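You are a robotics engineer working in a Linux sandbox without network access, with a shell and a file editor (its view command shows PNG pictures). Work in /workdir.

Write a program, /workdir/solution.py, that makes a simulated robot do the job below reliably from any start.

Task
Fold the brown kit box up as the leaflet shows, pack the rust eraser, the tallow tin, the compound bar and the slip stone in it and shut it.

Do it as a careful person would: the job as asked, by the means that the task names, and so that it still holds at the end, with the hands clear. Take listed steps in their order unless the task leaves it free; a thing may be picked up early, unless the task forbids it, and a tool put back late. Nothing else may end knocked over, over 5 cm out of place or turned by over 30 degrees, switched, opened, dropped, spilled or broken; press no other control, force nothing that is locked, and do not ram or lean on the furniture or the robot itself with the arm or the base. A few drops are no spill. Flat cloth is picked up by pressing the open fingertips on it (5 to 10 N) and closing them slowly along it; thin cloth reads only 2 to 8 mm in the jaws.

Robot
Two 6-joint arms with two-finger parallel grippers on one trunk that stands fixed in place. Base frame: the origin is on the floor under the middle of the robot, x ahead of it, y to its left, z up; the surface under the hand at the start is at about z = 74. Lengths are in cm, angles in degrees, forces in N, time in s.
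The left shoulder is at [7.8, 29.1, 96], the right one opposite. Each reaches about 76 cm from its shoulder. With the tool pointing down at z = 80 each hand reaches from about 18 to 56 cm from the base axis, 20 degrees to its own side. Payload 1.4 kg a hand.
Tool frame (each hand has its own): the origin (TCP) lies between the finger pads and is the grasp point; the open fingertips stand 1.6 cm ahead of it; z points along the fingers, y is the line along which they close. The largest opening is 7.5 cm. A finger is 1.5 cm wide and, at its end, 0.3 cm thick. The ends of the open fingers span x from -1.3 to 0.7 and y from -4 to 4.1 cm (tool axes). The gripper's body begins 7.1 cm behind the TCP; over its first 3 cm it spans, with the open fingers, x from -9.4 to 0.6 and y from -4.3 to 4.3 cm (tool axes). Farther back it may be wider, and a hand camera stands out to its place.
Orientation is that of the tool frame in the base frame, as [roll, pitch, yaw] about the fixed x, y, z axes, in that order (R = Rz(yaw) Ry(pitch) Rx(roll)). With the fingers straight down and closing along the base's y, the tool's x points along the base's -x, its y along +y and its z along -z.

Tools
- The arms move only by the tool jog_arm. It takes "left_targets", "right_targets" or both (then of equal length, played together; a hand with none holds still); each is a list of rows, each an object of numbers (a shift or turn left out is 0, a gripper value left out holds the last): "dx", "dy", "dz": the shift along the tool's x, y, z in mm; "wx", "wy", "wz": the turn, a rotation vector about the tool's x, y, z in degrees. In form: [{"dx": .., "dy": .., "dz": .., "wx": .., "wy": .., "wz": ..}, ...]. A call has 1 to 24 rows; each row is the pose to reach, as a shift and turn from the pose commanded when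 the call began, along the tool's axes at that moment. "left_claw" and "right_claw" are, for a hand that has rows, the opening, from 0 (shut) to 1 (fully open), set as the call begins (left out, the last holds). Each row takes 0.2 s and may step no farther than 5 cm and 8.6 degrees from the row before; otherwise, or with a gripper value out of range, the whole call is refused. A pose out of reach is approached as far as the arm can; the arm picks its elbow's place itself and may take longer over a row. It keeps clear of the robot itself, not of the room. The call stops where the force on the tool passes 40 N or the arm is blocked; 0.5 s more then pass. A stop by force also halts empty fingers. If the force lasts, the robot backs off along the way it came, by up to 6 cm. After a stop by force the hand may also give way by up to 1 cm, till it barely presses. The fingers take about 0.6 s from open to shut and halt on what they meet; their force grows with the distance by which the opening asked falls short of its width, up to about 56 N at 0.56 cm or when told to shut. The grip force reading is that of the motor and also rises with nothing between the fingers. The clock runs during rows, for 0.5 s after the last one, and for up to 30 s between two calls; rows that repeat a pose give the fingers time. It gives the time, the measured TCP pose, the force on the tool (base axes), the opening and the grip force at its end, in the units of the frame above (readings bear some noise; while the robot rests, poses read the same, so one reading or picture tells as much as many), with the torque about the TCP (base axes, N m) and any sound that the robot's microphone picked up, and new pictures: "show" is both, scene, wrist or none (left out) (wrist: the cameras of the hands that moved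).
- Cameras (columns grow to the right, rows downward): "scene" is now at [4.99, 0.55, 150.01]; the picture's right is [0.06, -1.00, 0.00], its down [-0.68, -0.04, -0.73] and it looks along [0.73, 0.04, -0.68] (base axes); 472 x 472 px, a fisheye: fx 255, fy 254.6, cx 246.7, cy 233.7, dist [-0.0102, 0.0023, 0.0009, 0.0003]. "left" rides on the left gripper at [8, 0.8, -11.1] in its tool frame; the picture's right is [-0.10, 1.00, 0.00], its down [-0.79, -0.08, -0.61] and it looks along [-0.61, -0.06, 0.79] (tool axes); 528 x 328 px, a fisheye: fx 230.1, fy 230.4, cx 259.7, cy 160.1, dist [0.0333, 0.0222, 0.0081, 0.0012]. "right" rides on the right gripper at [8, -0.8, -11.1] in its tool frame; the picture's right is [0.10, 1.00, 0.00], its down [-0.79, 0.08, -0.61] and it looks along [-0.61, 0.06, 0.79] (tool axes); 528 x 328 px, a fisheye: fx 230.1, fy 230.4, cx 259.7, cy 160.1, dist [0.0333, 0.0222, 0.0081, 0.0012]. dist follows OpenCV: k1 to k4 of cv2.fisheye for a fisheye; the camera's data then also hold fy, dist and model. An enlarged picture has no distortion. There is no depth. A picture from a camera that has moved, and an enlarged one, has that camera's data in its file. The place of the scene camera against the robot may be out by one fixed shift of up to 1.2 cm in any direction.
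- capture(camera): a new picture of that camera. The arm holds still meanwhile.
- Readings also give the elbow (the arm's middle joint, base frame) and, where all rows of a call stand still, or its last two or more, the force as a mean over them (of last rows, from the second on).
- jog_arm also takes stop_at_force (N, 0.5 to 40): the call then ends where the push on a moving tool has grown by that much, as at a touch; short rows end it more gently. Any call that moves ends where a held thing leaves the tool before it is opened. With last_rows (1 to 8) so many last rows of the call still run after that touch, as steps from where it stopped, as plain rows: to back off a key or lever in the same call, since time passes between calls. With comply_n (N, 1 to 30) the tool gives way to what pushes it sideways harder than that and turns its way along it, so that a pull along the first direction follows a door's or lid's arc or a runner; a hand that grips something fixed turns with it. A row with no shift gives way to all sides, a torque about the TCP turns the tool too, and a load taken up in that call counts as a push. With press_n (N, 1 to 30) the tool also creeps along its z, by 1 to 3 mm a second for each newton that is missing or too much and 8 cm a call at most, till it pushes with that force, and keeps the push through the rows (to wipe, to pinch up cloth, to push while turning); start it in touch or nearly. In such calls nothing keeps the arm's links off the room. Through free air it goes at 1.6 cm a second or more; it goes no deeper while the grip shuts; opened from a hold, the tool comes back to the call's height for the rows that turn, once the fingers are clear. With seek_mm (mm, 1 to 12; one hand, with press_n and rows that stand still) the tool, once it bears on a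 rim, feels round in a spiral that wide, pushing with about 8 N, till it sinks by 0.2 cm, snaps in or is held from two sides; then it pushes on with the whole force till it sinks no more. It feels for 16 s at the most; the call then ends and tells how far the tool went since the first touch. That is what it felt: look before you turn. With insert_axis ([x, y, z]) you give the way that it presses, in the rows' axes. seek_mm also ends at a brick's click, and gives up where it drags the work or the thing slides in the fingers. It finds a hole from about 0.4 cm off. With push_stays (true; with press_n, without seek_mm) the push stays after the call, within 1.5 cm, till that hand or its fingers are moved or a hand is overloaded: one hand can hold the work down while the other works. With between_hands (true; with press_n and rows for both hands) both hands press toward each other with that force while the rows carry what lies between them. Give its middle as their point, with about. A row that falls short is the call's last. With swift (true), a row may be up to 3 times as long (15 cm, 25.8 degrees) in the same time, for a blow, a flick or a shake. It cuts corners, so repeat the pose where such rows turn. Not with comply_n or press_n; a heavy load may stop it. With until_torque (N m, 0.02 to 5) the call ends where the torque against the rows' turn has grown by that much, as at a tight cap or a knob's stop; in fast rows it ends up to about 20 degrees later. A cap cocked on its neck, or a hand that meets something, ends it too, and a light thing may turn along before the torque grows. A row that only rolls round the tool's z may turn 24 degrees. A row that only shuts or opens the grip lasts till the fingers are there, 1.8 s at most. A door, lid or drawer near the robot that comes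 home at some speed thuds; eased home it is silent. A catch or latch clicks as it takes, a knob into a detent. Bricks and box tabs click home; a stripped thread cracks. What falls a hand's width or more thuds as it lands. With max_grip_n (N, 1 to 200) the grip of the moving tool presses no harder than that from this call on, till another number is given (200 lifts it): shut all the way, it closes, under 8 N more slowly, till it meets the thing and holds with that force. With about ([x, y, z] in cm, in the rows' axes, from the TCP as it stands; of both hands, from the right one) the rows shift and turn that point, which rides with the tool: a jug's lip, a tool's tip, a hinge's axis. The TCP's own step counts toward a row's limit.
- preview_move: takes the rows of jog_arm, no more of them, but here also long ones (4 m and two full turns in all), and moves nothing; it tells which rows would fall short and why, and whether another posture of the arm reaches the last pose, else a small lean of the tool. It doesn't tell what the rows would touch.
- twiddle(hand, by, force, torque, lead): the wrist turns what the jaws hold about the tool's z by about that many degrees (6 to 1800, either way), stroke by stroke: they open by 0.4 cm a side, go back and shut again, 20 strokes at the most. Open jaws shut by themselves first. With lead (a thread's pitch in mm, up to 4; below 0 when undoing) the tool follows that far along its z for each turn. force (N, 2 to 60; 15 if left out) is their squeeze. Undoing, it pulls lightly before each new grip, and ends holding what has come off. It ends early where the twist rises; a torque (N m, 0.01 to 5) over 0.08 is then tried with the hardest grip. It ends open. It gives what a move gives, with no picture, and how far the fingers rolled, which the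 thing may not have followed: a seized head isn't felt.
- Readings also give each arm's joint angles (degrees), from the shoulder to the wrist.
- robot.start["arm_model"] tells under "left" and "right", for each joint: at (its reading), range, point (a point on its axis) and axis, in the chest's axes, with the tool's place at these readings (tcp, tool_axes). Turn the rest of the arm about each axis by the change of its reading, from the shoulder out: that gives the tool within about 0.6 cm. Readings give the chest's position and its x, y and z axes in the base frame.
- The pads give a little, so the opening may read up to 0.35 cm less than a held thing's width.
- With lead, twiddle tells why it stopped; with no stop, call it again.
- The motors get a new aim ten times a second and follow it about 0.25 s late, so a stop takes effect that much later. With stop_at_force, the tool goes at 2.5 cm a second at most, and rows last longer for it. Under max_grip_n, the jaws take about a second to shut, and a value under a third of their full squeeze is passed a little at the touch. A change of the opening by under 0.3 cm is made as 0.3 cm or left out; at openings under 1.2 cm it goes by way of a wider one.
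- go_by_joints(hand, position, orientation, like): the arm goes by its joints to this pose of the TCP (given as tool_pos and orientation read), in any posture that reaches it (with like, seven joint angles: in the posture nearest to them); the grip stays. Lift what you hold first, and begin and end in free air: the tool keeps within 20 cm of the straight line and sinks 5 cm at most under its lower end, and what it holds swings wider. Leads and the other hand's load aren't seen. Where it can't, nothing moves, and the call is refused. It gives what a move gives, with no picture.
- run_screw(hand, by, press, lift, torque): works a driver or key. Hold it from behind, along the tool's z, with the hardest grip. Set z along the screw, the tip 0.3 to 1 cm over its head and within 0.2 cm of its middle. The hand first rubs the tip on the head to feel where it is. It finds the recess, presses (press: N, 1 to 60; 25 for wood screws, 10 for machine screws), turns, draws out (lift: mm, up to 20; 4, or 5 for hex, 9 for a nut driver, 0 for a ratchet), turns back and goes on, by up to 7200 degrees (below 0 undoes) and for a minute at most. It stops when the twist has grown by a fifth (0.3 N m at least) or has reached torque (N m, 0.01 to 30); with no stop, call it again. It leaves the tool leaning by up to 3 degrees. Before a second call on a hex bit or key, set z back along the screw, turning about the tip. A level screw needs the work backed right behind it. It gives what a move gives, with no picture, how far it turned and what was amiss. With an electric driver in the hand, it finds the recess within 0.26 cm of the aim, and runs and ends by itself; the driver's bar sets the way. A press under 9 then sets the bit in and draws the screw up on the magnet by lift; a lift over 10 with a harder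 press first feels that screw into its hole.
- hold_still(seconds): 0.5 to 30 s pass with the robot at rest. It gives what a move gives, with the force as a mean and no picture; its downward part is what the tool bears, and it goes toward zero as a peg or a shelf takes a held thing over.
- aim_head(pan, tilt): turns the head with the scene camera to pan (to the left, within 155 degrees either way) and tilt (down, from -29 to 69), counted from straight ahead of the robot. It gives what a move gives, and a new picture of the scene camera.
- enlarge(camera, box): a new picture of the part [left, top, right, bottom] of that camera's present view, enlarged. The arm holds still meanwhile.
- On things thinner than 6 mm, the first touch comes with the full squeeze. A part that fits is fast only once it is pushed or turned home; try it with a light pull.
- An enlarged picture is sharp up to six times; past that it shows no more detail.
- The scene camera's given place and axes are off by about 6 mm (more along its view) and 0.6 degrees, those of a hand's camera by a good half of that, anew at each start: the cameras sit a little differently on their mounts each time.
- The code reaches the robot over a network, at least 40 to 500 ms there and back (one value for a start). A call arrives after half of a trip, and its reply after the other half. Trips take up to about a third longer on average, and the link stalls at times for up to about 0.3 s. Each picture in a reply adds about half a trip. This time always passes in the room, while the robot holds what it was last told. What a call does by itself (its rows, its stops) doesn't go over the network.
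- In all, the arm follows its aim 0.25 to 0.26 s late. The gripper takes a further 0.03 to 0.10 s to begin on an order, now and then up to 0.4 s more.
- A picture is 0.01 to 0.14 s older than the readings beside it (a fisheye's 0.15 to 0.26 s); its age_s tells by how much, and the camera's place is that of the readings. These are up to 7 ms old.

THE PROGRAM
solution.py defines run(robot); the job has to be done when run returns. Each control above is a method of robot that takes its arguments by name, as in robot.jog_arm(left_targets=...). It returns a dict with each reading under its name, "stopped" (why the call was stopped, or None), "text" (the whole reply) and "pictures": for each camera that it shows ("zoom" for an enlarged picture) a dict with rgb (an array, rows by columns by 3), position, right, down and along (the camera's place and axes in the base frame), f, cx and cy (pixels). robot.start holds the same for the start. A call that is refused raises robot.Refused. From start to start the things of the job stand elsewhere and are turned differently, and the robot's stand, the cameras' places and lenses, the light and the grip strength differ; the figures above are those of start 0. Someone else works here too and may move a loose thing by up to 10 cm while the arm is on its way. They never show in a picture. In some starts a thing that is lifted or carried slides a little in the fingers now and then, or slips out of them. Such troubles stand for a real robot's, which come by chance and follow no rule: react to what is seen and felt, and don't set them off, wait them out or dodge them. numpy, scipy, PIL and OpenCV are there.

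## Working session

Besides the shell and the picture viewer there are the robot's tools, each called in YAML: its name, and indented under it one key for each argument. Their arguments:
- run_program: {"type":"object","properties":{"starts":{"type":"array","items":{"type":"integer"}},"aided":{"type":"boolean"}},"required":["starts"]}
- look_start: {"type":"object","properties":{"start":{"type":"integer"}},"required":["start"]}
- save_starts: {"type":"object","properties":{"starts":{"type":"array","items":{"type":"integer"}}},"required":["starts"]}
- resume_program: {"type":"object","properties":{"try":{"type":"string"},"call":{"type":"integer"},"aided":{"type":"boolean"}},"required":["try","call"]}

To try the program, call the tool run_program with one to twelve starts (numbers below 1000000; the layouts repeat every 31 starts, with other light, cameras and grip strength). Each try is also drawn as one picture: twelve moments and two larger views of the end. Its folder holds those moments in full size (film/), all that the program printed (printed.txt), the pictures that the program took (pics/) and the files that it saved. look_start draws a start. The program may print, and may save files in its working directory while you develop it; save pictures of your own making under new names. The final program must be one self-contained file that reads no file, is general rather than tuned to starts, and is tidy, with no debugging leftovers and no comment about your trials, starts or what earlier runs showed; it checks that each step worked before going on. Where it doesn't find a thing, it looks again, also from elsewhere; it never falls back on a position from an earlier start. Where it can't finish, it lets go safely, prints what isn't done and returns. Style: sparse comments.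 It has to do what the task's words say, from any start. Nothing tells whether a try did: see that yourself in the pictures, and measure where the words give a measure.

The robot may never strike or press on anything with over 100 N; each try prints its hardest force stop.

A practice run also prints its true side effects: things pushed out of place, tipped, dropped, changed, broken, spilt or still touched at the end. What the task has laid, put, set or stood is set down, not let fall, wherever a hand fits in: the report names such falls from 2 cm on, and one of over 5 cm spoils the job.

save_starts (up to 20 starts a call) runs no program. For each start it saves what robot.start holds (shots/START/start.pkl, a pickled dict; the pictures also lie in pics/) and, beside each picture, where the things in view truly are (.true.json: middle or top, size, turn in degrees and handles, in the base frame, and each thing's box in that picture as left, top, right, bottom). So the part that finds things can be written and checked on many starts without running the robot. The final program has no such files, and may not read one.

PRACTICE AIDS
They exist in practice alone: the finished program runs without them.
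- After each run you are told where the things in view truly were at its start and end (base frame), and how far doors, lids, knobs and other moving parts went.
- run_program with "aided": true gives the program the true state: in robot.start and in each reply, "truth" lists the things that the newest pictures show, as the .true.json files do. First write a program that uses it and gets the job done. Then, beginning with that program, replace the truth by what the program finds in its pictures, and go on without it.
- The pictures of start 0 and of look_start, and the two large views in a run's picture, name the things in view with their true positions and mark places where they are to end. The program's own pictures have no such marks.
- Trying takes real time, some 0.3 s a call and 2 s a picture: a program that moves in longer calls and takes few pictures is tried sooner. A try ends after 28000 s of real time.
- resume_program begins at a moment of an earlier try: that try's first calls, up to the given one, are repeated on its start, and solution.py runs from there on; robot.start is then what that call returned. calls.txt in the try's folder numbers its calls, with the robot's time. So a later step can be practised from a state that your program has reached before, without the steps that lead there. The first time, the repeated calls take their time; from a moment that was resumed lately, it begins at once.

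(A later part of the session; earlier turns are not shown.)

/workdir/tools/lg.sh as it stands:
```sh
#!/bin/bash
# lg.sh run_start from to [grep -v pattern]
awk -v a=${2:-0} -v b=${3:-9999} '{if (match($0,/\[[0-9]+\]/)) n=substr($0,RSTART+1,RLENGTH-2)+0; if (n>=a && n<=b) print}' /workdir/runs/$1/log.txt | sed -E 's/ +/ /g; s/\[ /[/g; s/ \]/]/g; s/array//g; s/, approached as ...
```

View /tmp/m.png

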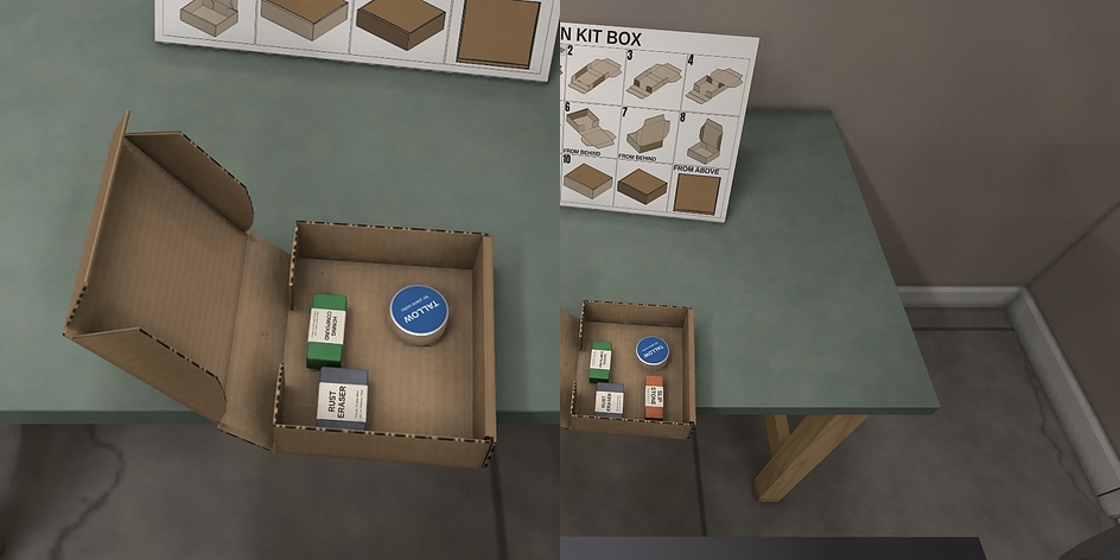

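```bash
cd /workdir && for s in 1 20; do tools/lg.sh 068_start$s 28 300 'over|look.*(side|ear).?.=|rolled:|shut:|pinched:.*top' | cut -c1-100; done; tools/lg.sh 068_start5 259 287 | cut -c1-100; tools/lg.sh 068_start5 392 435 'rolled:|shut:|pinched:.*top' | cut -c1-100
```

```text
[56] look (42.0 -6.3 3) q=0.99 side+=7: | 41.7 -6.1 3 
[81] over: side+ 142, ear+- -15, ear++ -15 | 41.6 -6.1 3 
[81] over r at [6.5 -3.6 2.7] off [0.4 -0.1 0.4] F [-5.6 0.8 -11.5] w 7.49
[86] look (42.0 -6.3 3) q=0.98 side+=87: ear+- -6 | 41.6 -6.1 3 
[100] look (41.9 -6.5 4) q=0.98 side-=11: side- 13, back 0 | 41.6 -6.3 4 
[125] over: side- 154, ear-- -54, ear-+ -54 | 41.6 -6.3 4 
[125] over r at [-6 -3.8 2.5] off [0 -0.3 0.1] F [6.7 1.2 -17.7] w 7.49
[130] look (41.9 -6.5 4) q=0.93 side-=92: ear-- -40, side- 95 | 41.6 -6.3 4 
[148] look (42.2 -6.2 6) q=0.96 ear--=94: ear-- 94 | 41.9 -6.0 6 
[182] look (41.9 -5.7 -1) q=0.96 ear+-=91: ear+- 91 | 41.6 -5.5 -1 
[200] look (41.9 -6.0 1) q=0.97 ear++=96: | 41.6 -5.9 1 
[218] look (42.3 -6.4 -1) q=0.99 ear-+=93: | 42.0 -6.2 -1 
[248] rolled: top 79, inner 15, front 82, ear+- 89 | 41.8 -6.1 0 
[250] rolled: top 91, front 78, side- 90, side+ 90 | 41.8 -6.1 0 
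[252] rolled: top 88, inner 19 | 41.8 -6.1 0 
[254] rolled: top 82, inner 31 | 41.8 -6.1 0 
[257] shut: inner 72, front 89, top 91, ear-- 90 | 41.8 -6.1 0 
[259] shut: inner 75, top 89 | 41.8 -6.1 0 
[261] shut: inner 78, top 86 | 41.9 -6.1 0 tilt 1
[264] shut: inner 109, top 71 | 42.0 -5.6 0 
[266] pinched: inner 107, top 73 | 42.0 -5.6 0 
[268] pinched: inner 100, top 80 | 42.0 -5.6 0 
[77] look (41.7 5.9 1) q=0.99 side+=10: lid 0, back 0 | 41.5 5.2 -178 
[102] over: side+ 145, ear+- -23, ear++ -23 | 41.5 5.2 -178 
[102] over l at [5.9 -3.8 2.8] off [0 -0.3 0.4] F [-5.2 1.5 -14.4] w 7.5
[107] look (41.7 5.9 2) q=0.99 side+=89: | 41.5 5.2 -178 
[121] look (41.6 5.9 -0) q=0.99 side-=10: back 0 | 41.5 5.2 -180 
[146] over: side- 149, ear-- -34, ear-+ -34 | 41.5 5.2 -180 
[146] over l at [-6.4 -3.4 3] off [-0.2 0.1 0.6] F [6.9 1.8 -15.5] w 7.5
[151] look (41.6 5.8 -0) q=0.95 side-=91: ear-- -32 | 41.5 5.2 -180 
[169] look (42.2 5.5 -3) q=0.97 ear--=91: ear-- 90 | 42.1 4.9 178 
[187] look (42.3 5.2 -0) q=0.97 ear+-=91: | 42.2 4.5 180 
[205] look (42.3 5.4 -2) q=0.97 ear++=89: | 42.2 4.8 178 
[223] look (42.7 5.8 1) q=0.99 ear-+=93: ear-+ 93 | 42.7 5.2 -179 
[253] rolled: top 90, front 85, inner 13, side+ 89, side- 89 | 42.9 5.0 179 
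[255] rolled: top 93, inner 16 | 42.9 5.0 179 
[257] rolled: top 97, front 89, inner 49 | 42.9 5.0 179 
[259] rolled: inner 60 | 42.9 5.0 179 
[262] shut: inner 78, top 86 | 42.9 5.2 179 
[264] shut: inner 85, top 81 | 42.9 5.2 179 
[266] shut: inner 89, top 78 | 42.9 5.2 179 
[269] shut: inner 110, top 70 | 42.9 5.2 179 
[271] pinched: inner 107, top 73 | 42.9 5.2 179 
[273] pinched: inner 104, top 76 | 42.9 5.2 179 
[275] pinched: inner 104, top 77 | 42.9 5.2 179 
[279] pinched: inner 101, top 79 | 42.9 5.2 179 
[281] pinched: inner 100, top 80 | 42.9 5.2 179 
[259] look (43.7 -5.9 2) q=0.84 : | 43.3 -6.5 1 
[262] clamp l at [10.3 3.8 2.4] off [-0.2 0.4 -0.1] F [0.5 -1 -13.8] w 0.21
[280] swept: ear+- 50, side+ 94, front -2, top 2 | 43.4 -5.5 0 tilt 1
[280] swept r at [6.2 -10 2.6] off [0.2 -0.4 0.1] F [-4.4 9.1 -1] w 5.61
[282] pinched: | 43.7 -5.3 3 
[282] pinched r at [8.8 -9.2 2.6] off [-0.2 -4.2 -0.2] F [0.7 6.9 -3.1] w 1.18
[287] look (44.2 -5.0 4) q=0.83 ear+-=26: inner 1, front 0, ear+- 27 | 43.9 -5.5 4 
[408] rolled: top 92, front 79, inner 13, ear-- 89, side+ 90, side- 90 | 48.3 -6.4 1 
[410] rolled: | 48.3 -6.4 1 
[412] rolled: top 90, inner 16 | 48.3 -6.4 1 
[414] rolled: top 83, inner 30 | 48.3 -6.4 1 
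[417] shut: top 94, inner 67, front 89 | 48.3 -6.4 1 
[419] shut: top 92, inner 70 | 48.3 -6.4 1 
[421] shut: top 91, inner 72 | 48.3 -6.4 1 
[424] shut: inner 106, top 74 | 48.4 -6.4 1 
[426] pinched: inner 105, top 75 | 48.4 -6.4 1 
[428] pinched: inner 100, top 80 | 48.4 -6.4 1 
```

```bash
cd /workdir; ls; wc -l src/*.py; cat src/a_core.py src/b_model.py
```

```text
ex
old
pics
runs
shots
solution.py
src
start0
tools
  221 src/a_core.py
  115 src/b_model.py
  215 src/c_see.py
   72 src/d_things.py
   76 src/dev.py
  157 src/e_hands.py
  162 src/f_carry.py
  382 src/g_fold.py
  207 src/h_job.py
 1607 total
import numpy as np
import cv2
from scipy.ndimage import binary_fill_holes
from scipy.optimize import least_squares
from scipy.spatial.transform import Rotation as Rot

# Lengths are in cm, angles in degrees, forces in N. A pose is (place, axes).
TABLE = 74.0
UP = np.array([0., 0., 1.])
NONE = np.zeros(3)
TIP = np.array([-0.25, 0., 1.6])            # middle of the fingertips, tool frame
JAW = 7.5
JOINTS = [0, 1, 3, 4, 5, 6]                 # the third joint is fixed
STIFFNESS = np.radians([8000, 8000, 8000, 1000, 1000, 1000])    # N cm per degree
FRICTION = np.array([45., 55., 80., 10., 10., 7.])              # N cm
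SPARE = 4                                   # kept from the joints' ends
GRIP = 35
MAX_LEAD = 9.3                              # farther ahead of the hand, a command counts as blocked


class Failed(Exception):
    pass


def vec(*a):
    return np.array(a, float)


def norm(v):
    return np.linalg.norm(v, axis=-1)


def unit(v):
    return np.asarray(v, float) / max(norm(v), 1e-9)


def sincos(angle):
    return np.sin(np.radians(angle)), np.cos(np.radians(angle))


def wrap(angle, period=360):
    return (angle + period / 2) % period - period / 2


def turn(axis, angle):
    x, y, z = unit(axis)
    k = np.array([[0, -z, y], [z, 0, -x], [-y, x, 0]])
    s, c = sincos(angle)
    return np.eye(3) + s * k + (1 - c) * k @ k


def spin(vector):
    return turn(vector, norm(vector))


def rotvec(R):
    return np.degrees(Rot.from_matrix(R).as_rotvec())


def frame(z, x):
    """Tool axes with the fingers along z and the camera toward x."""
    z = unit(z)
    x = unit(x - z * (z @ x))
    return np.c_[x, np.cross(z, x), z]


def compose(a, b):
    return a[0] + a[1] @ b[0], a[1] @ b[1]


def invert(a):
    return -a[1].T @ a[0], a[1].T


class Chain:
    """An arm's kinematics."""

    def __init__(self, at, limits, points, axes, home):
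        self.at, self.limits, self.points, self.axes, self.home = at, limits, points, axes, home

    def bent(self, error):
        """The same arm with offsets in its joints, and its foot shifted and turned."""
        R = spin(error[9:12])
        t = self.points[0] + error[6:9] - R @ self.points[0]
        return Chain(self.at - error[:6], self.limits, self.points @ R.T + t, self.axes @ R.T, compose((t, R), self.home))

    def fk(self, q):
        R, t, points, axes = np.eye(3), NONE, [], []
        for point, axis, angle in zip(self.points, self.axes, q - self.at):
            points.append(R @ point + t)
            axes.append(R @ unit(axis))
            Q = turn(axes[-1], angle)
            R, t = Q @ R, Q @ (t - points[-1]) + points[-1]
        return R @ self.home[0] + t, R @ self.home[1], np.array(points), np.array(axes)

    def ik(self, p, R, q, pt=NONE, spare=0):
        """Joints that bring pt to its place in the pose (p, R), and how many cm and degrees they fall short."""
        low, high = self.limits[:, 0] + spare, self.limits[:, 1] - spare
        for weight in (15, 2):
            for _ in range(40):
                c, Rc, points, axes = self.fk(q)
                tip = c + Rc @ pt
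                error = np.r_[p + R @ pt - tip, weight * np.radians(rotvec(R @ Rc.T))]
                J = np.vstack([np.cross(axes, tip - points).T, weight * axes.T])
                for _ in range(2):
                    step = np.degrees(np.linalg.solve(J.T @ J + 0.03 * weight * np.eye(6), J.T @ error))
                    J[:, (q <= low) & (step < 0) | (q >= high) & (step > 0)] = 0
                q = np.clip(q + step * min(1, 25 / max(np.abs(step).max(), 1e-9)), low, high)
                if np.abs(step).max() < 0.02:
                    break
            if norm(error) < 0.05:
                break
        return q, norm(error[:3]), np.degrees(norm(error[3:]) / weight)


class Arm:
    """One arm: as the motors read it (told), as it truly stands (true), and what it was last asked."""

    def __init__(self, name, model, chest):
        self.name, self.side = name, 1 if name == 'left' else -1
        home = np.array(model['tcp']) + chest, Rot.from_matrix(np.array(model['tool_axes']).T).as_matrix()
        at, limits, points, axes = (np.array(model[k], float)[JOINTS] for k in ('at', 'range', 'point', 'axis'))
        self.told = self.true = Chain(at, limits, points + chest, axes, home)
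        self.mount = NONE, np.eye(3)

    def read(self, reply):
        self.reading = (vec(*reply[self.name + '_tool_pos']),
                        Rot.from_euler('xyz', reply[self.name + '_orientation'], degrees=True).as_matrix())
        self.q = self.told.ik(*self.reading, np.array(reply[self.name + '_joint angles'])[JOINTS])[0]
        self.p, self.R = self.true.fk(self.q)[:2]
        self.width = reply[self.name + '_grip_width']

    def settle(self):
        self.command = self.reading
        self.aim = self.p, self.R, NONE

    def tip(self, pt=TIP):
        return self.p + self.R @ pt

    def loaded(self, p, R, force, pt, q):
        """The pose to command so that the soft joints rest at (p, R) while pt pushes with force."""
        q = self.true.ik(p, R, q, pt, SPARE)[0]
        p0, R0, points, axes = self.true.fk(q)
        give = np.cross(axes, p0 + R0 @ pt - points) @ force / STIFFNESS
        give *= min(1, MAX_LEAD / max(norm(self.true.fk(q + give)[0] - p0), 1e-9))
        return self.told.fk(np.clip(q + give, self.told.limits[:, 0] + 1, self.told.limits[:, 1] - 1))[:2], q

    def force(self, pt=TIP):
        """The push at pt, from how far the joints have given."""
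        give = self.told.ik(*self.command, self.q)[0] - self.q
        _, _, points, axes = self.true.fk(self.q)
        J = np.cross(axes, self.tip(pt) - points)
        return np.linalg.lstsq(J / FRICTION[:, None], give * STIFFNESS / FRICTION, rcond=None)[0]

    def path(self, ways, pt, step):
        """Rows through the ways (place of pt, axes, push), each as (command, aim)."""
        rows, q = [], self.q
        command, (p, R, force) = self.command, self.aim
        for way in ways:
            start, end, end_force = p + R @ pt, way[0], way[2] if len(way) > 2 else NONE
            swing = rotvec(R.T @ way[1])
            n = int(max(norm(end - start) / step, norm(swing) / 8, norm(end_force - force) / (2 * step))) + 1
            for t in np.arange(1, n + 1) / n:
                Rt = R @ spin(swing * t)
                aim = start + (end - start) * t - Rt @ pt, Rt, force + (end_force - force) * t
                pose, q = self.loaded(*aim, pt, q)
                shift, twist = pose[0] - command[0], rotvec(command[1].T @ pose[1])
                parts = int(max(norm(shift) / 4.9, norm(twist) / 8.4)) + 1
                rows += [((command[0] + shift * k, command[1] @ spin(twist * k)), aim)
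                         for k in np.arange(1, parts + 1) / parts]
                command = pose
            p, R, force = aim
        return rows


class Body:
    """The robot: both arms, moved along ways with a chosen push."""

    def __init__(self, robot):
        self.robot, self.reply, self.heard = robot, robot.start, ''
        self.arms = self.left, self.right = [
            Arm(name, self.reply['arm_model'][name], vec(*self.reply['chest position'])) for name in ('left', 'right')]
        for arm in self.arms:
            arm.read(self.reply)
            arm.settle()

    def call(self, name, **args):
        reply = getattr(self.robot, name)(**args)
        self.heard += str(reply.get('heard') or '')
        if 'left_tool_pos' in reply:
            self.reply = reply
            for arm in self.arms:
                arm.read(reply)
        return reply

    def move(self, ways, pt=TIP, step=2.5, claw=None, show=None, **options):
        """Plays {arm: ways} together; tells whether all of it was reached."""
        rows = {arm: arm.path(w, pt[arm] if isinstance(pt, dict) else pt, step) for arm, w in ways.items()}
        n = max(map(len, rows.values()))
        whole = True
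        for first in range(0, n, 24):
            args, last = dict(options), min(first + 24, n)
            if show and last == n:
                args['show'] = show
            for arm, path in rows.items():
                path += path[-1:] * (n - len(path))
                p0, R0 = arm.command
                steps = [np.r_[R0.T @ (p - p0) * 10, rotvec(R0.T @ R)].tolist() for (p, R), _ in path[first:last]]
                args[arm.name + '_targets'] = [dict(zip(('dx', 'dy', 'dz', 'wx', 'wy', 'wz'), s)) for s in steps]
                if claw is not None:
                    args[arm.name + '_claw'] = float(claw)
            reply = self.call('jog_arm', **args)
            for arm in self.arms:
                if reply['stopped'] or arm.name + ' hand out of reach' in reply['text']:
                    arm.settle()
                    whole = False
                elif arm in rows:
                    arm.command, arm.aim = rows[arm][last - 1]
            if not whole:
                break
        return whole


# The blank, laid flat: u runs across it, v from the front wall to the lid, from the middle of the base.
SIDE, END, WALL = 9.64, 8.66, 5.52          # the base's creases and the walls' height
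EAR, WING, LID, FLAP = 8.32, 9.19, 14.17, 30.46
CARD = 0.3


def strip(v0, v1, half0, half1=None):
    return [(-half0, v0), (half0, v0), (half1 or half0, v1), (-(half1 or half0), v1)]


def make_panels():
    """name: (parent, a point on its crease, the way out from the crease, outline)"""
    panels = {
        'base': (None, (0, 0), (0, 1), strip(-END, END, SIDE)),
        'front': ('base', (0, -END), (0, -1), strip(-END, -LID, 9.6)),
        'top': ('front', (0, -LID), (0, -1), strip(-LID, -14.84, 9.4)),
        'inner': ('top', (0, -14.84), (0, -1), strip(-14.84, -20.2, 9.2)),
        'back': ('base', (0, END), (0, 1), strip(END, LID, 9.6)),
        'lid': ('back', (0, LID), (0, 1), strip(LID, FLAP, WING)),
        'flap': ('lid', (0, FLAP), (0, 1), strip(FLAP, 35.05, 8.8, 7.6))}
    wing = [(WING, 14.7), (10.3, 15), (11.5, 16), (12.7, 17.5), (13.85, 19.8), (13.85, 27.7), (WING, 29.5)]
    ear = [(9.9, EAR), (15, EAR), (15, 12.1), (14.1, 14.15), (9.9, 14.15)]
    for s in (-1, 1):
        side = [(s * SIDE, -EAR), (s * 15.2, -EAR), (s * 15.2, EAR), (s * SIDE, EAR)]
        panels['side', s] = 'base', (s * SIDE, 0), (s, 0), side
        panels['wing', s] = 'lid', (s * WING, 0), (s, 0), [(s * u, v) for u, v in wing]
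        for e in (-1, 1):
            panels['ear', s, e] = ('side', s), (0, e * EAR), (0, e), [(s * u, e * v) for u, v in ear]
    return panels


PANELS = make_panels()


def make_edges():
    """Points along all outlines, the outlines' directions there, and each panel's share of them."""
    points, ways, parts = [], [], {}
    for name, (_, _, _, corners) in PANELS.items():
        corners, first = np.c_[corners, np.full(len(corners), CARD / 2)], len(points)
        for a, b in zip(corners, np.roll(corners, -1, 0)):
            n = int(norm(b - a) / 0.6) + 1
            points += [a + (b - a) * i / n for i in range(n)]
            ways += [unit(b - a)] * n
        parts[name] = slice(first, len(points))
    return np.array([points, ways, np.tile(UP, (len(ways), 1))]), parts


EDGES, PARTS = make_edges()


def outline(pose, angles):
    """The outlines' points, directions and face normals in the room, with the creases at these angles."""
    poses, edges = {None: pose}, np.empty_like(EDGES)
    for name, (parent, point, out, _) in PANELS.items():
        t, R = poses[parent]
        if angles.get(name):
            point, Q = vec(*point, CARD / 2), turn((out[1], -out[0], 0), angles[name])
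            t, R = compose((t, R), (point - Q @ point, Q))
        poses[name] = t, R
        edges[:, PARTS[name]] = EDGES[:, PARTS[name]] @ R.T
        edges[0, PARTS[name]] += t
    return edges


def fill(image, pixels):
    """Paints the panels, given by their outlines' pixels."""
    pixels = np.int32(np.clip(pixels, -2000, 2000) * 16)
    for part in PARTS.values():
        cv2.fillConvexPoly(image, pixels[part], 1, shift=4)
    return image


def lying(x, y, yaw, lid=1):
    """The pose of a box on the table, with its lid to the left (1) or to the right (-1)."""
    return vec(x, y, TABLE), turn(UP, yaw) * (1, lid, 1)


def heading(R):
    return np.degrees(np.arctan2(R[1, 0], R[0, 0]))


class Box:
    """Places, directions and tool axes in the box's frame; u points away from the robot."""

    def __init__(self, pose):
        self.pose = self.middle, self.R = pose
        self.yaw, self.lid = heading(self.R), 1 if np.linalg.det(self.R) > 0 else -1

    def __call__(self, u, v, z):
        return self.middle + self.R @ vec(u, v, z)

    def way(self, u, v, z):
        return self.R @ vec(u, v, z)

    def local(self, p):
        return (p - self.middle) @ self.R

    def lean(self, arm, side, out=0, yaw=0):
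        """Jaws along u. The hand leans to its own side; out and yaw tilt and turn the fingers toward +u."""
        s = -arm.side * self.lid
        (ss, cs), (so, co), (sy, cy) = sincos(side), sincos(out), sincos(yaw)
        ahead, across = self.way(sy, s * cy, 0), self.way(cy, -s * sy, 0)
        return frame((ahead * ss - UP * cs) * co + across * so, -ahead * cs - UP * ss)

    def square(self, arm, side, out=0):
        """Jaws along v, with the camera toward the robot."""
        (ss, cs), (so, co) = sincos(side), sincos(out)
        return frame(self.way(so, -arm.side * self.lid * ss * co, -cs * co), self.way(-1, 0, 0))


def finger(R, way, width=JAW):
    """The tip of the open finger that stands toward way."""
    return TIP + vec(0, width / 2 * np.sign(R[:, 1] @ way), 0)
```

```bash
cd /workdir; cat src/h_job.py src/dev.py
```

```text
class Job(Folder):
    """The leaflet's steps in their order, each checked in a picture."""

    def prepare(self):
        self.first_look()
        self.find_things(self.things)
        print('edge', self.edge, 'leaflet', self.leaflet, 'box', self.box.middle, self.box.yaw, [t.place[:2] for t in self.things])  #D
        for _ in range(3):
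            before = self.box
            good = self.calibrate_arms()
            print('calibration', good)  #D
            self.look()
            if min(good) >= 3 and norm(self.box.middle - before.middle) < 0.7:
                break
        else:
            raise Failed('the hand cameras do not make out the blank')
        self.y = -6 * self.box.lid
        self.make_room(self.things, (min(41, self.leaflet - 20), self.y), (self.near(), self.y))
        self.look()
        self.mark('ready')  #D

    def near(self):
        return min(max(41, self.edge + 12.5), self.leaflet - 17)

    def station(self, low, high):
        """Has the box square before the robot, between these distances."""
        x, y, _ = self.box.middle
        if not low - 0.6 < x < high + 0.6 or abs(y - self.y) > 3 or abs(self.box.yaw) > 5:
            self.shift(np.clip(x, low, high), self.y, (0, 20) if self.angles.get('front', 0) > 5 else (-11, 18), 0.8)

    def clear_of_edge(self, rim, farthest):
        """A distance at which the near rim lies either well on the table or well over its edge."""
        if self.edge + rim + 3.2 < farthest:
            return min(max(41, self.edge + rim + 3.2), self.leaflet - 17)
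        return min(41, self.edge + rim - 1.7)

    def achieve(self, name, rest, low, high, fold):
        """Folds a crease, which should then rest at rest, till it is seen between low and high."""
        for attempt in range(4):
            fold(attempt)
            self.angles[name] = rest
            self.look(name)
            if low - 2 * attempt <= self.angles[name] <= high:
                return
        raise Failed('the %s does not stay folded' % (name if isinstance(name, str) else name[0]))

    def broken(self, name):
        """Tells whether a crease is seen to have taken a first set."""
        self.angles[name] = 13
        self.look(name, span=13)
        return self.angles[name] > 5

    def far_side(self, attempt):
        if attempt % 2 == 0 and self.angles.get(('side', 1), 0) < 76:
            x = self.clear_of_edge(SIDE + WALL, 42.2)
            for _ in range(3):
                self.station(x, x)
                self.break_far_side()
                if self.broken(('side', 1)):
                    break
        self.station(min(38, self.leaflet - 19), min(42, self.leaflet - 19))
        self.fold_side(1, 152 + 3 * attempt)

    def near_side(self, attempt):
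        """Where the near side can stand out over the table's edge, a finger gets under it as it is."""
        if self.edge > 28:
            self.station(max(39.5, self.edge + 7), self.edge + 12)
        else:
            x = min(max(41, self.edge + 14.5), self.leaflet - 17)
            for _ in range(3 * (self.angles.get(('side', -1), 0) < 5)):
                self.station(x, x + 2)
                self.break_near_side()
                if self.broken(('side', -1)):
                    break
            self.station(x, x + 2)
        self.fold_side(-1, 152 + 3 * attempt)

    def sides(self):
        self.achieve(('side', 1), 90, 85, 100, self.far_side)
        self.mark('far')  #D
        self.achieve(('side', -1), 90, 85, 100, self.near_side)
        self.mark('sides')  #D

    def ears(self):
        def ear(_):
            if s > 0:
                self.station(min(38, self.leaflet - 19), min(43, self.leaflet - 19))
            else:
                self.station(max(39, self.edge + 11.5), 52)
            self.fold_ear(s, e)

        for s, e in ((-1, -1), (1, -1), (1, 1), (-1, 1)):
            self.achieve(('ear', s, e), 90, 72, 115, ear)
        self.mark('ears')  #D

    def front_wall(self):
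        x = max(min(41, self.leaflet - 17), self.edge + 8)
        for _ in range(3):
            self.station(x - 1, x + 2)
            self.break_front()
            if self.broken('front'):
                break
        self.mark('prefront')  #D
        self.lock_front(x)

    def lock_front(self, x):
        self.heard = ''
        for _ in range(6):
            if self.angles['front'] > 78:
                self.press_front()
            else:
                self.station(x - 1, x + 2)
                self.heard = ''
                self.fold_front()
            self.look('front', guesses=[dict(zip(('front', 'top', 'inner'), a))
                                        for a in ((90, 83, 97), (50, 45, 55), (30, 25, 25), (25, 0, 0))])
            if self.angles['front'] > 78 and 'click' in self.heard:
                self.angles.update({name: 90 for name in self.angles if name[0] == 'side' or name[::2] == ('ear', -1)}, front=90)
                self.mark('front')  #D
                return
        raise Failed('the front wall does not lock')

    def lid_creases(self):
        """Breaks the creases of the wings and the flap while the lid lies flat, then folds the back wall."""
        near, x = min(max(39, self.edge + 14), self.leaflet - 16), min(max(41, self.edge + 6), 43.5, self.leaflet - 17.5)
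        creases = [(('wing', 1), x - 1, x + 1, lambda: self.break_wing(1)), ('flap', x - 1, x + 1, self.break_flap)]
        if self.edge < 26.25:
            creases.insert(0, (('wing', -1), near, 45, lambda: self.break_wing(-1)))
        for name, low, high, crease in creases:
            for _ in range(3):
                self.station(low, high)
                crease()
                if self.broken(name):
                    break
        x = min(max(self.clear_of_edge(WING + 4.66, 43.3), self.edge + 6.5), 43.5)
        self.station(x - 0.2, x + 0.2)
        self.mark('creased')  #D
        self.achieve('back', 27, 15, 60, lambda _: self.fold_back())
        self.mark('back')  #D

    def lid_parts(self):
        for s in (1, -1):
            self.achieve(('wing', s), 96, 84, 125, lambda _: self.fold_wing(s))
        self.achieve('flap', 61, 50, 100, lambda attempt: self.fold_flap(117 + 6 * attempt))
        self.mark('flap')  #D
        self.angles['lid'] = 12
        self.achieve('back', 43, 33, 90, lambda _: self.raise_lid())
        self.mark('raised')  #D

    def packed(self, thing):
        u, v, _ = self.box.local(thing.place)
        return abs(u) < 8 and abs(v) < 7

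    def pack(self):
        """The things go into the tray's four quarters, each on the side of the hand that brings it."""
        slots = dict(zip(self.things, ((-3.9, 2.7), (3.9, -2.5), (3.9, 3.3), (-3.9, -3.3))))
        for _ in range(8):
            self.find_things(self.things)
            self.where()  #D
            left = [t for t in self.things if not self.packed(t)]
            if not left:
                self.mark('packed')  #D
                return
            for thing in left:
                self.look()
                self.make_room([thing])
                self.carry(thing, lambda arm: (self.box(*slots[thing], CARD), self.box.yaw))
        raise Failed('the %s is not in the box' % left[0].name)

    def shut(self):
        for _ in range(3):
            self.look()
            self.shut_lid()
            self.look('lid', guesses=[dict(back=90, lid=90, flap=90), dict(back=60, lid=45, flap=60)])
            if self.angles['back'] + self.angles['lid'] > 170:
                return
        raise Failed('the lid does not stay shut')

    def let_go(self):
        """Puts back what a hand carries, takes all push off and brings the hands clear."""
        if self.load:
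            arm, thing = self.load
            self.put(arm, thing, thing.place, thing.yaw)
        for arm in self.arms:
            self.move({arm: [(arm.tip(), arm.R)] * 3}, claw=0.6, max_grip_n=200)
        self.park()


def run(robot):
    job = Job(robot)
    steps = [('getting ready', job.prepare), ('the side walls', job.sides), ('the ears', job.ears),
             ('the front wall', job.front_wall), ('the back wall', job.lid_creases), ('the wings and the flap', job.lid_parts),
             ('packing', job.pack), ('shutting the lid', job.shut)]
    steps = steps[FIRST:]  #D
    for i, (_, step) in enumerate(steps):
        try:
            step()
        except (Failed, robot.Refused) as trouble:
            print('Stopped: %s. Not done: %s.' % (trouble, ', '.join(name for name, _ in steps[i:])))
            try:
                job.let_go()
            except (Failed, robot.Refused) as trouble:
                print('The hands may not be clear: %s.' % trouble)
            return
    print('The box is folded, packed and shut.')

# ---- development only ----
import pickle,builtins,os,base64,zlib
np.set_printoptions(precision=1,suppress=True,linewidth=200)
RES=None
def print(*a):
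    if os.environ.get('DRY'): return builtins.print(*a)
    with open('log.txt','a') as f: builtins.print(*a,file=f)
TN={'front wall':'front','wall top':'top','inner wall':'inner','back wall':'back','lid':'lid','lid flap':'flap'}
nm=lambda k:k if isinstance(k,str) else k[0]+''.join('+' if x>0 else '-' for x in k[1:])
class Dev(Job):
    def __init__(s,robot):
        s.n=0; s.truth={}; s.seen=[]; s.shown={}
        if RES:
            s.__dict__.update(pickle.loads(zlib.decompress(base64.b64decode(RES)))); s.robot=robot
            for t,n in zip(s.things,make_things()): t.looks=n.looks
        else: super().__init__(robot)
        s.note(robot.start)
    def note(s,r):
        if r.get('truth'):
            s.seen=[t['name'].replace('brown kit box ','') for t in r['truth']]
            s.truth.update(zip(s.seen,r['truth']))
    def call(s,name,**k):
        s.n+=1; r=super().call(name,**k); s.note(r)
        extra=[l[:150] for l in r['text'].split('\n') if l and not l.startswith(('t:','left_','right_','chest','head','stops so far','stopped in','heard')) and 'joints allow' not in l]
        if r.get('heard'): print('  SOUND',s.n,r.get('heard'))
        if name=='jog_arm' and (extra or r['stopped']): print('  [%d]'%s.n,(r['stopped'] or '')[:90],*extra)
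        return r
    def mark(s,tag):
        print('MARK',tag,s.n)
        d={k:v for k,v in s.__dict__.items() if k not in ('robot','view','scene','reply','cells','before')}
        d['reply']={k:v for k,v in s.reply.items() if k!='pictures'}
        sc=View.__new__(View); sc.origin,sc.axes,sc.light=s.scene.origin,s.scene.axes,np.zeros(s.scene.light.shape,'uint8'); sc.camera={k:v for k,v in s.scene.camera.items() if k!='rgb'}
        d['scene']=sc; d['cells']=s.cells
        class P(pickle.Pickler):
            def reducer_override(p,o):
                if isinstance(o,type) and o.__name__ in ('Arm','Chain','Box','Thing','View'): return eval,("CLASSES['%s']"%o.__name__,)
                return NotImplemented
        with open('mark_%s_%d.pkl'%(tag,s.n),'wb') as f: P(f).dump(d)
    def st(s,a,tag,pt=TIP):
        B=s.box; print('[%d] %s %s at'%(s.n,tag,a.name[0]),B.local(a.tip(pt)),'off',B.R.T@(a.tip(pt)-a.aim[0]-a.aim[1]@pt),'F',B.R.T@a.force(pt),'w',a.width)
    def true_angles(s):
        out={}; m=s.box.lid
        for n in s.seen:
            t=s.truth[n]
            if 'now' not in t: continue
            w=n.split(); sg=(-1 if w[0]=='left' else 1)*m
            out[TN[n] if n in TN else ('side',sg) if w[1]=='side' else ('wing',sg) if w[1]=='lid' else ('ear',sg,-1 if w[1]=='front' else 1)]=t['now']
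        if 'lid' in s.seen and 'back' not in out and not s.truth['brown kit box']['tilt']: out['back']=s.wall()
        return out
    def ang(s,tag,cam=None):
        if cam=='zoom': s.zoom(s.box_points())
        elif cam: s.call('capture',camera=cam)
        b=s.truth.get('brown kit box')
        if not b: return
        now={k:v for k,v in s.true_angles().items() if abs(v-s.shown.get(k,0))>(0.6 if k in ("top","inner") else 1.9)}; s.shown.update(now)
        print('[%d] %s:'%(s.n,tag),', '.join('%s %d'%(nm(n),round(v)) for n,v in now.items()),'|',*b['centre'][:2],int(b['yaw']),'tilt %d'%b['tilt'] if b['tilt'] else '')
    def wall(s):
        l=s.truth['lid']; b=s.truth['brown kit box']; _,v,z=Box(lying(*b['centre'][:2],wrap(b['yaw'],180),s.box.lid)).local(vec(*l['centre'])); a=np.radians(l['now'])
        return np.degrees(np.arctan2(z-0.15,v-END)-np.arctan2(8.15*np.sin(a),WALL+8.15*np.cos(a)))
    def where(s):
        b=s.truth.get('brown kit box')
        if not b: return
        B=Box(lying(*b['centre'][:2],wrap(b['yaw'],180),s.box.lid))
        print('    ',*['%s %s %d%s'%(t.name.split()[1],B.local(vec(*s.truth[t.name]['centre'])),wrap(s.truth[t.name]['yaw']-B.yaw,180),' tilt %d'%s.truth[t.name]['tilt'] if s.truth[t.name].get('tilt') else '') for t in s.things if t.name in s.truth])
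    def wl(s):
        if 'lid' in s.seen: print('    wall %.0f lid %.0f'%(s.wall(),s.truth['lid']['now']))
    def look(s,*a,**k):
        try: super().look(*a,**k)
        finally:
            B=s.box; s.ang('look (%.1f %.1f %.0f) q=%.2f %s'%(*B.middle[:2],B.yaw,s.count,' '.join('%s=%d'%(nm(n),s.angles.get(n,0)) for n in a)))
            if s.truth: pickle.dump(dict(pic=s.view.camera,fix=s.fix,pose=B.pose,angles=dict(s.angles),before=s.before,true=s.true_angles(),shown=dict(s.shown),box=s.truth['brown kit box']),open('look_%03d.pkl'%s.n,'wb'))
builtins.CLASSES={c.__name__:c for c in (Arm,Chain,Box,Thing,View)}

Job=Dev
FIRST=0
```

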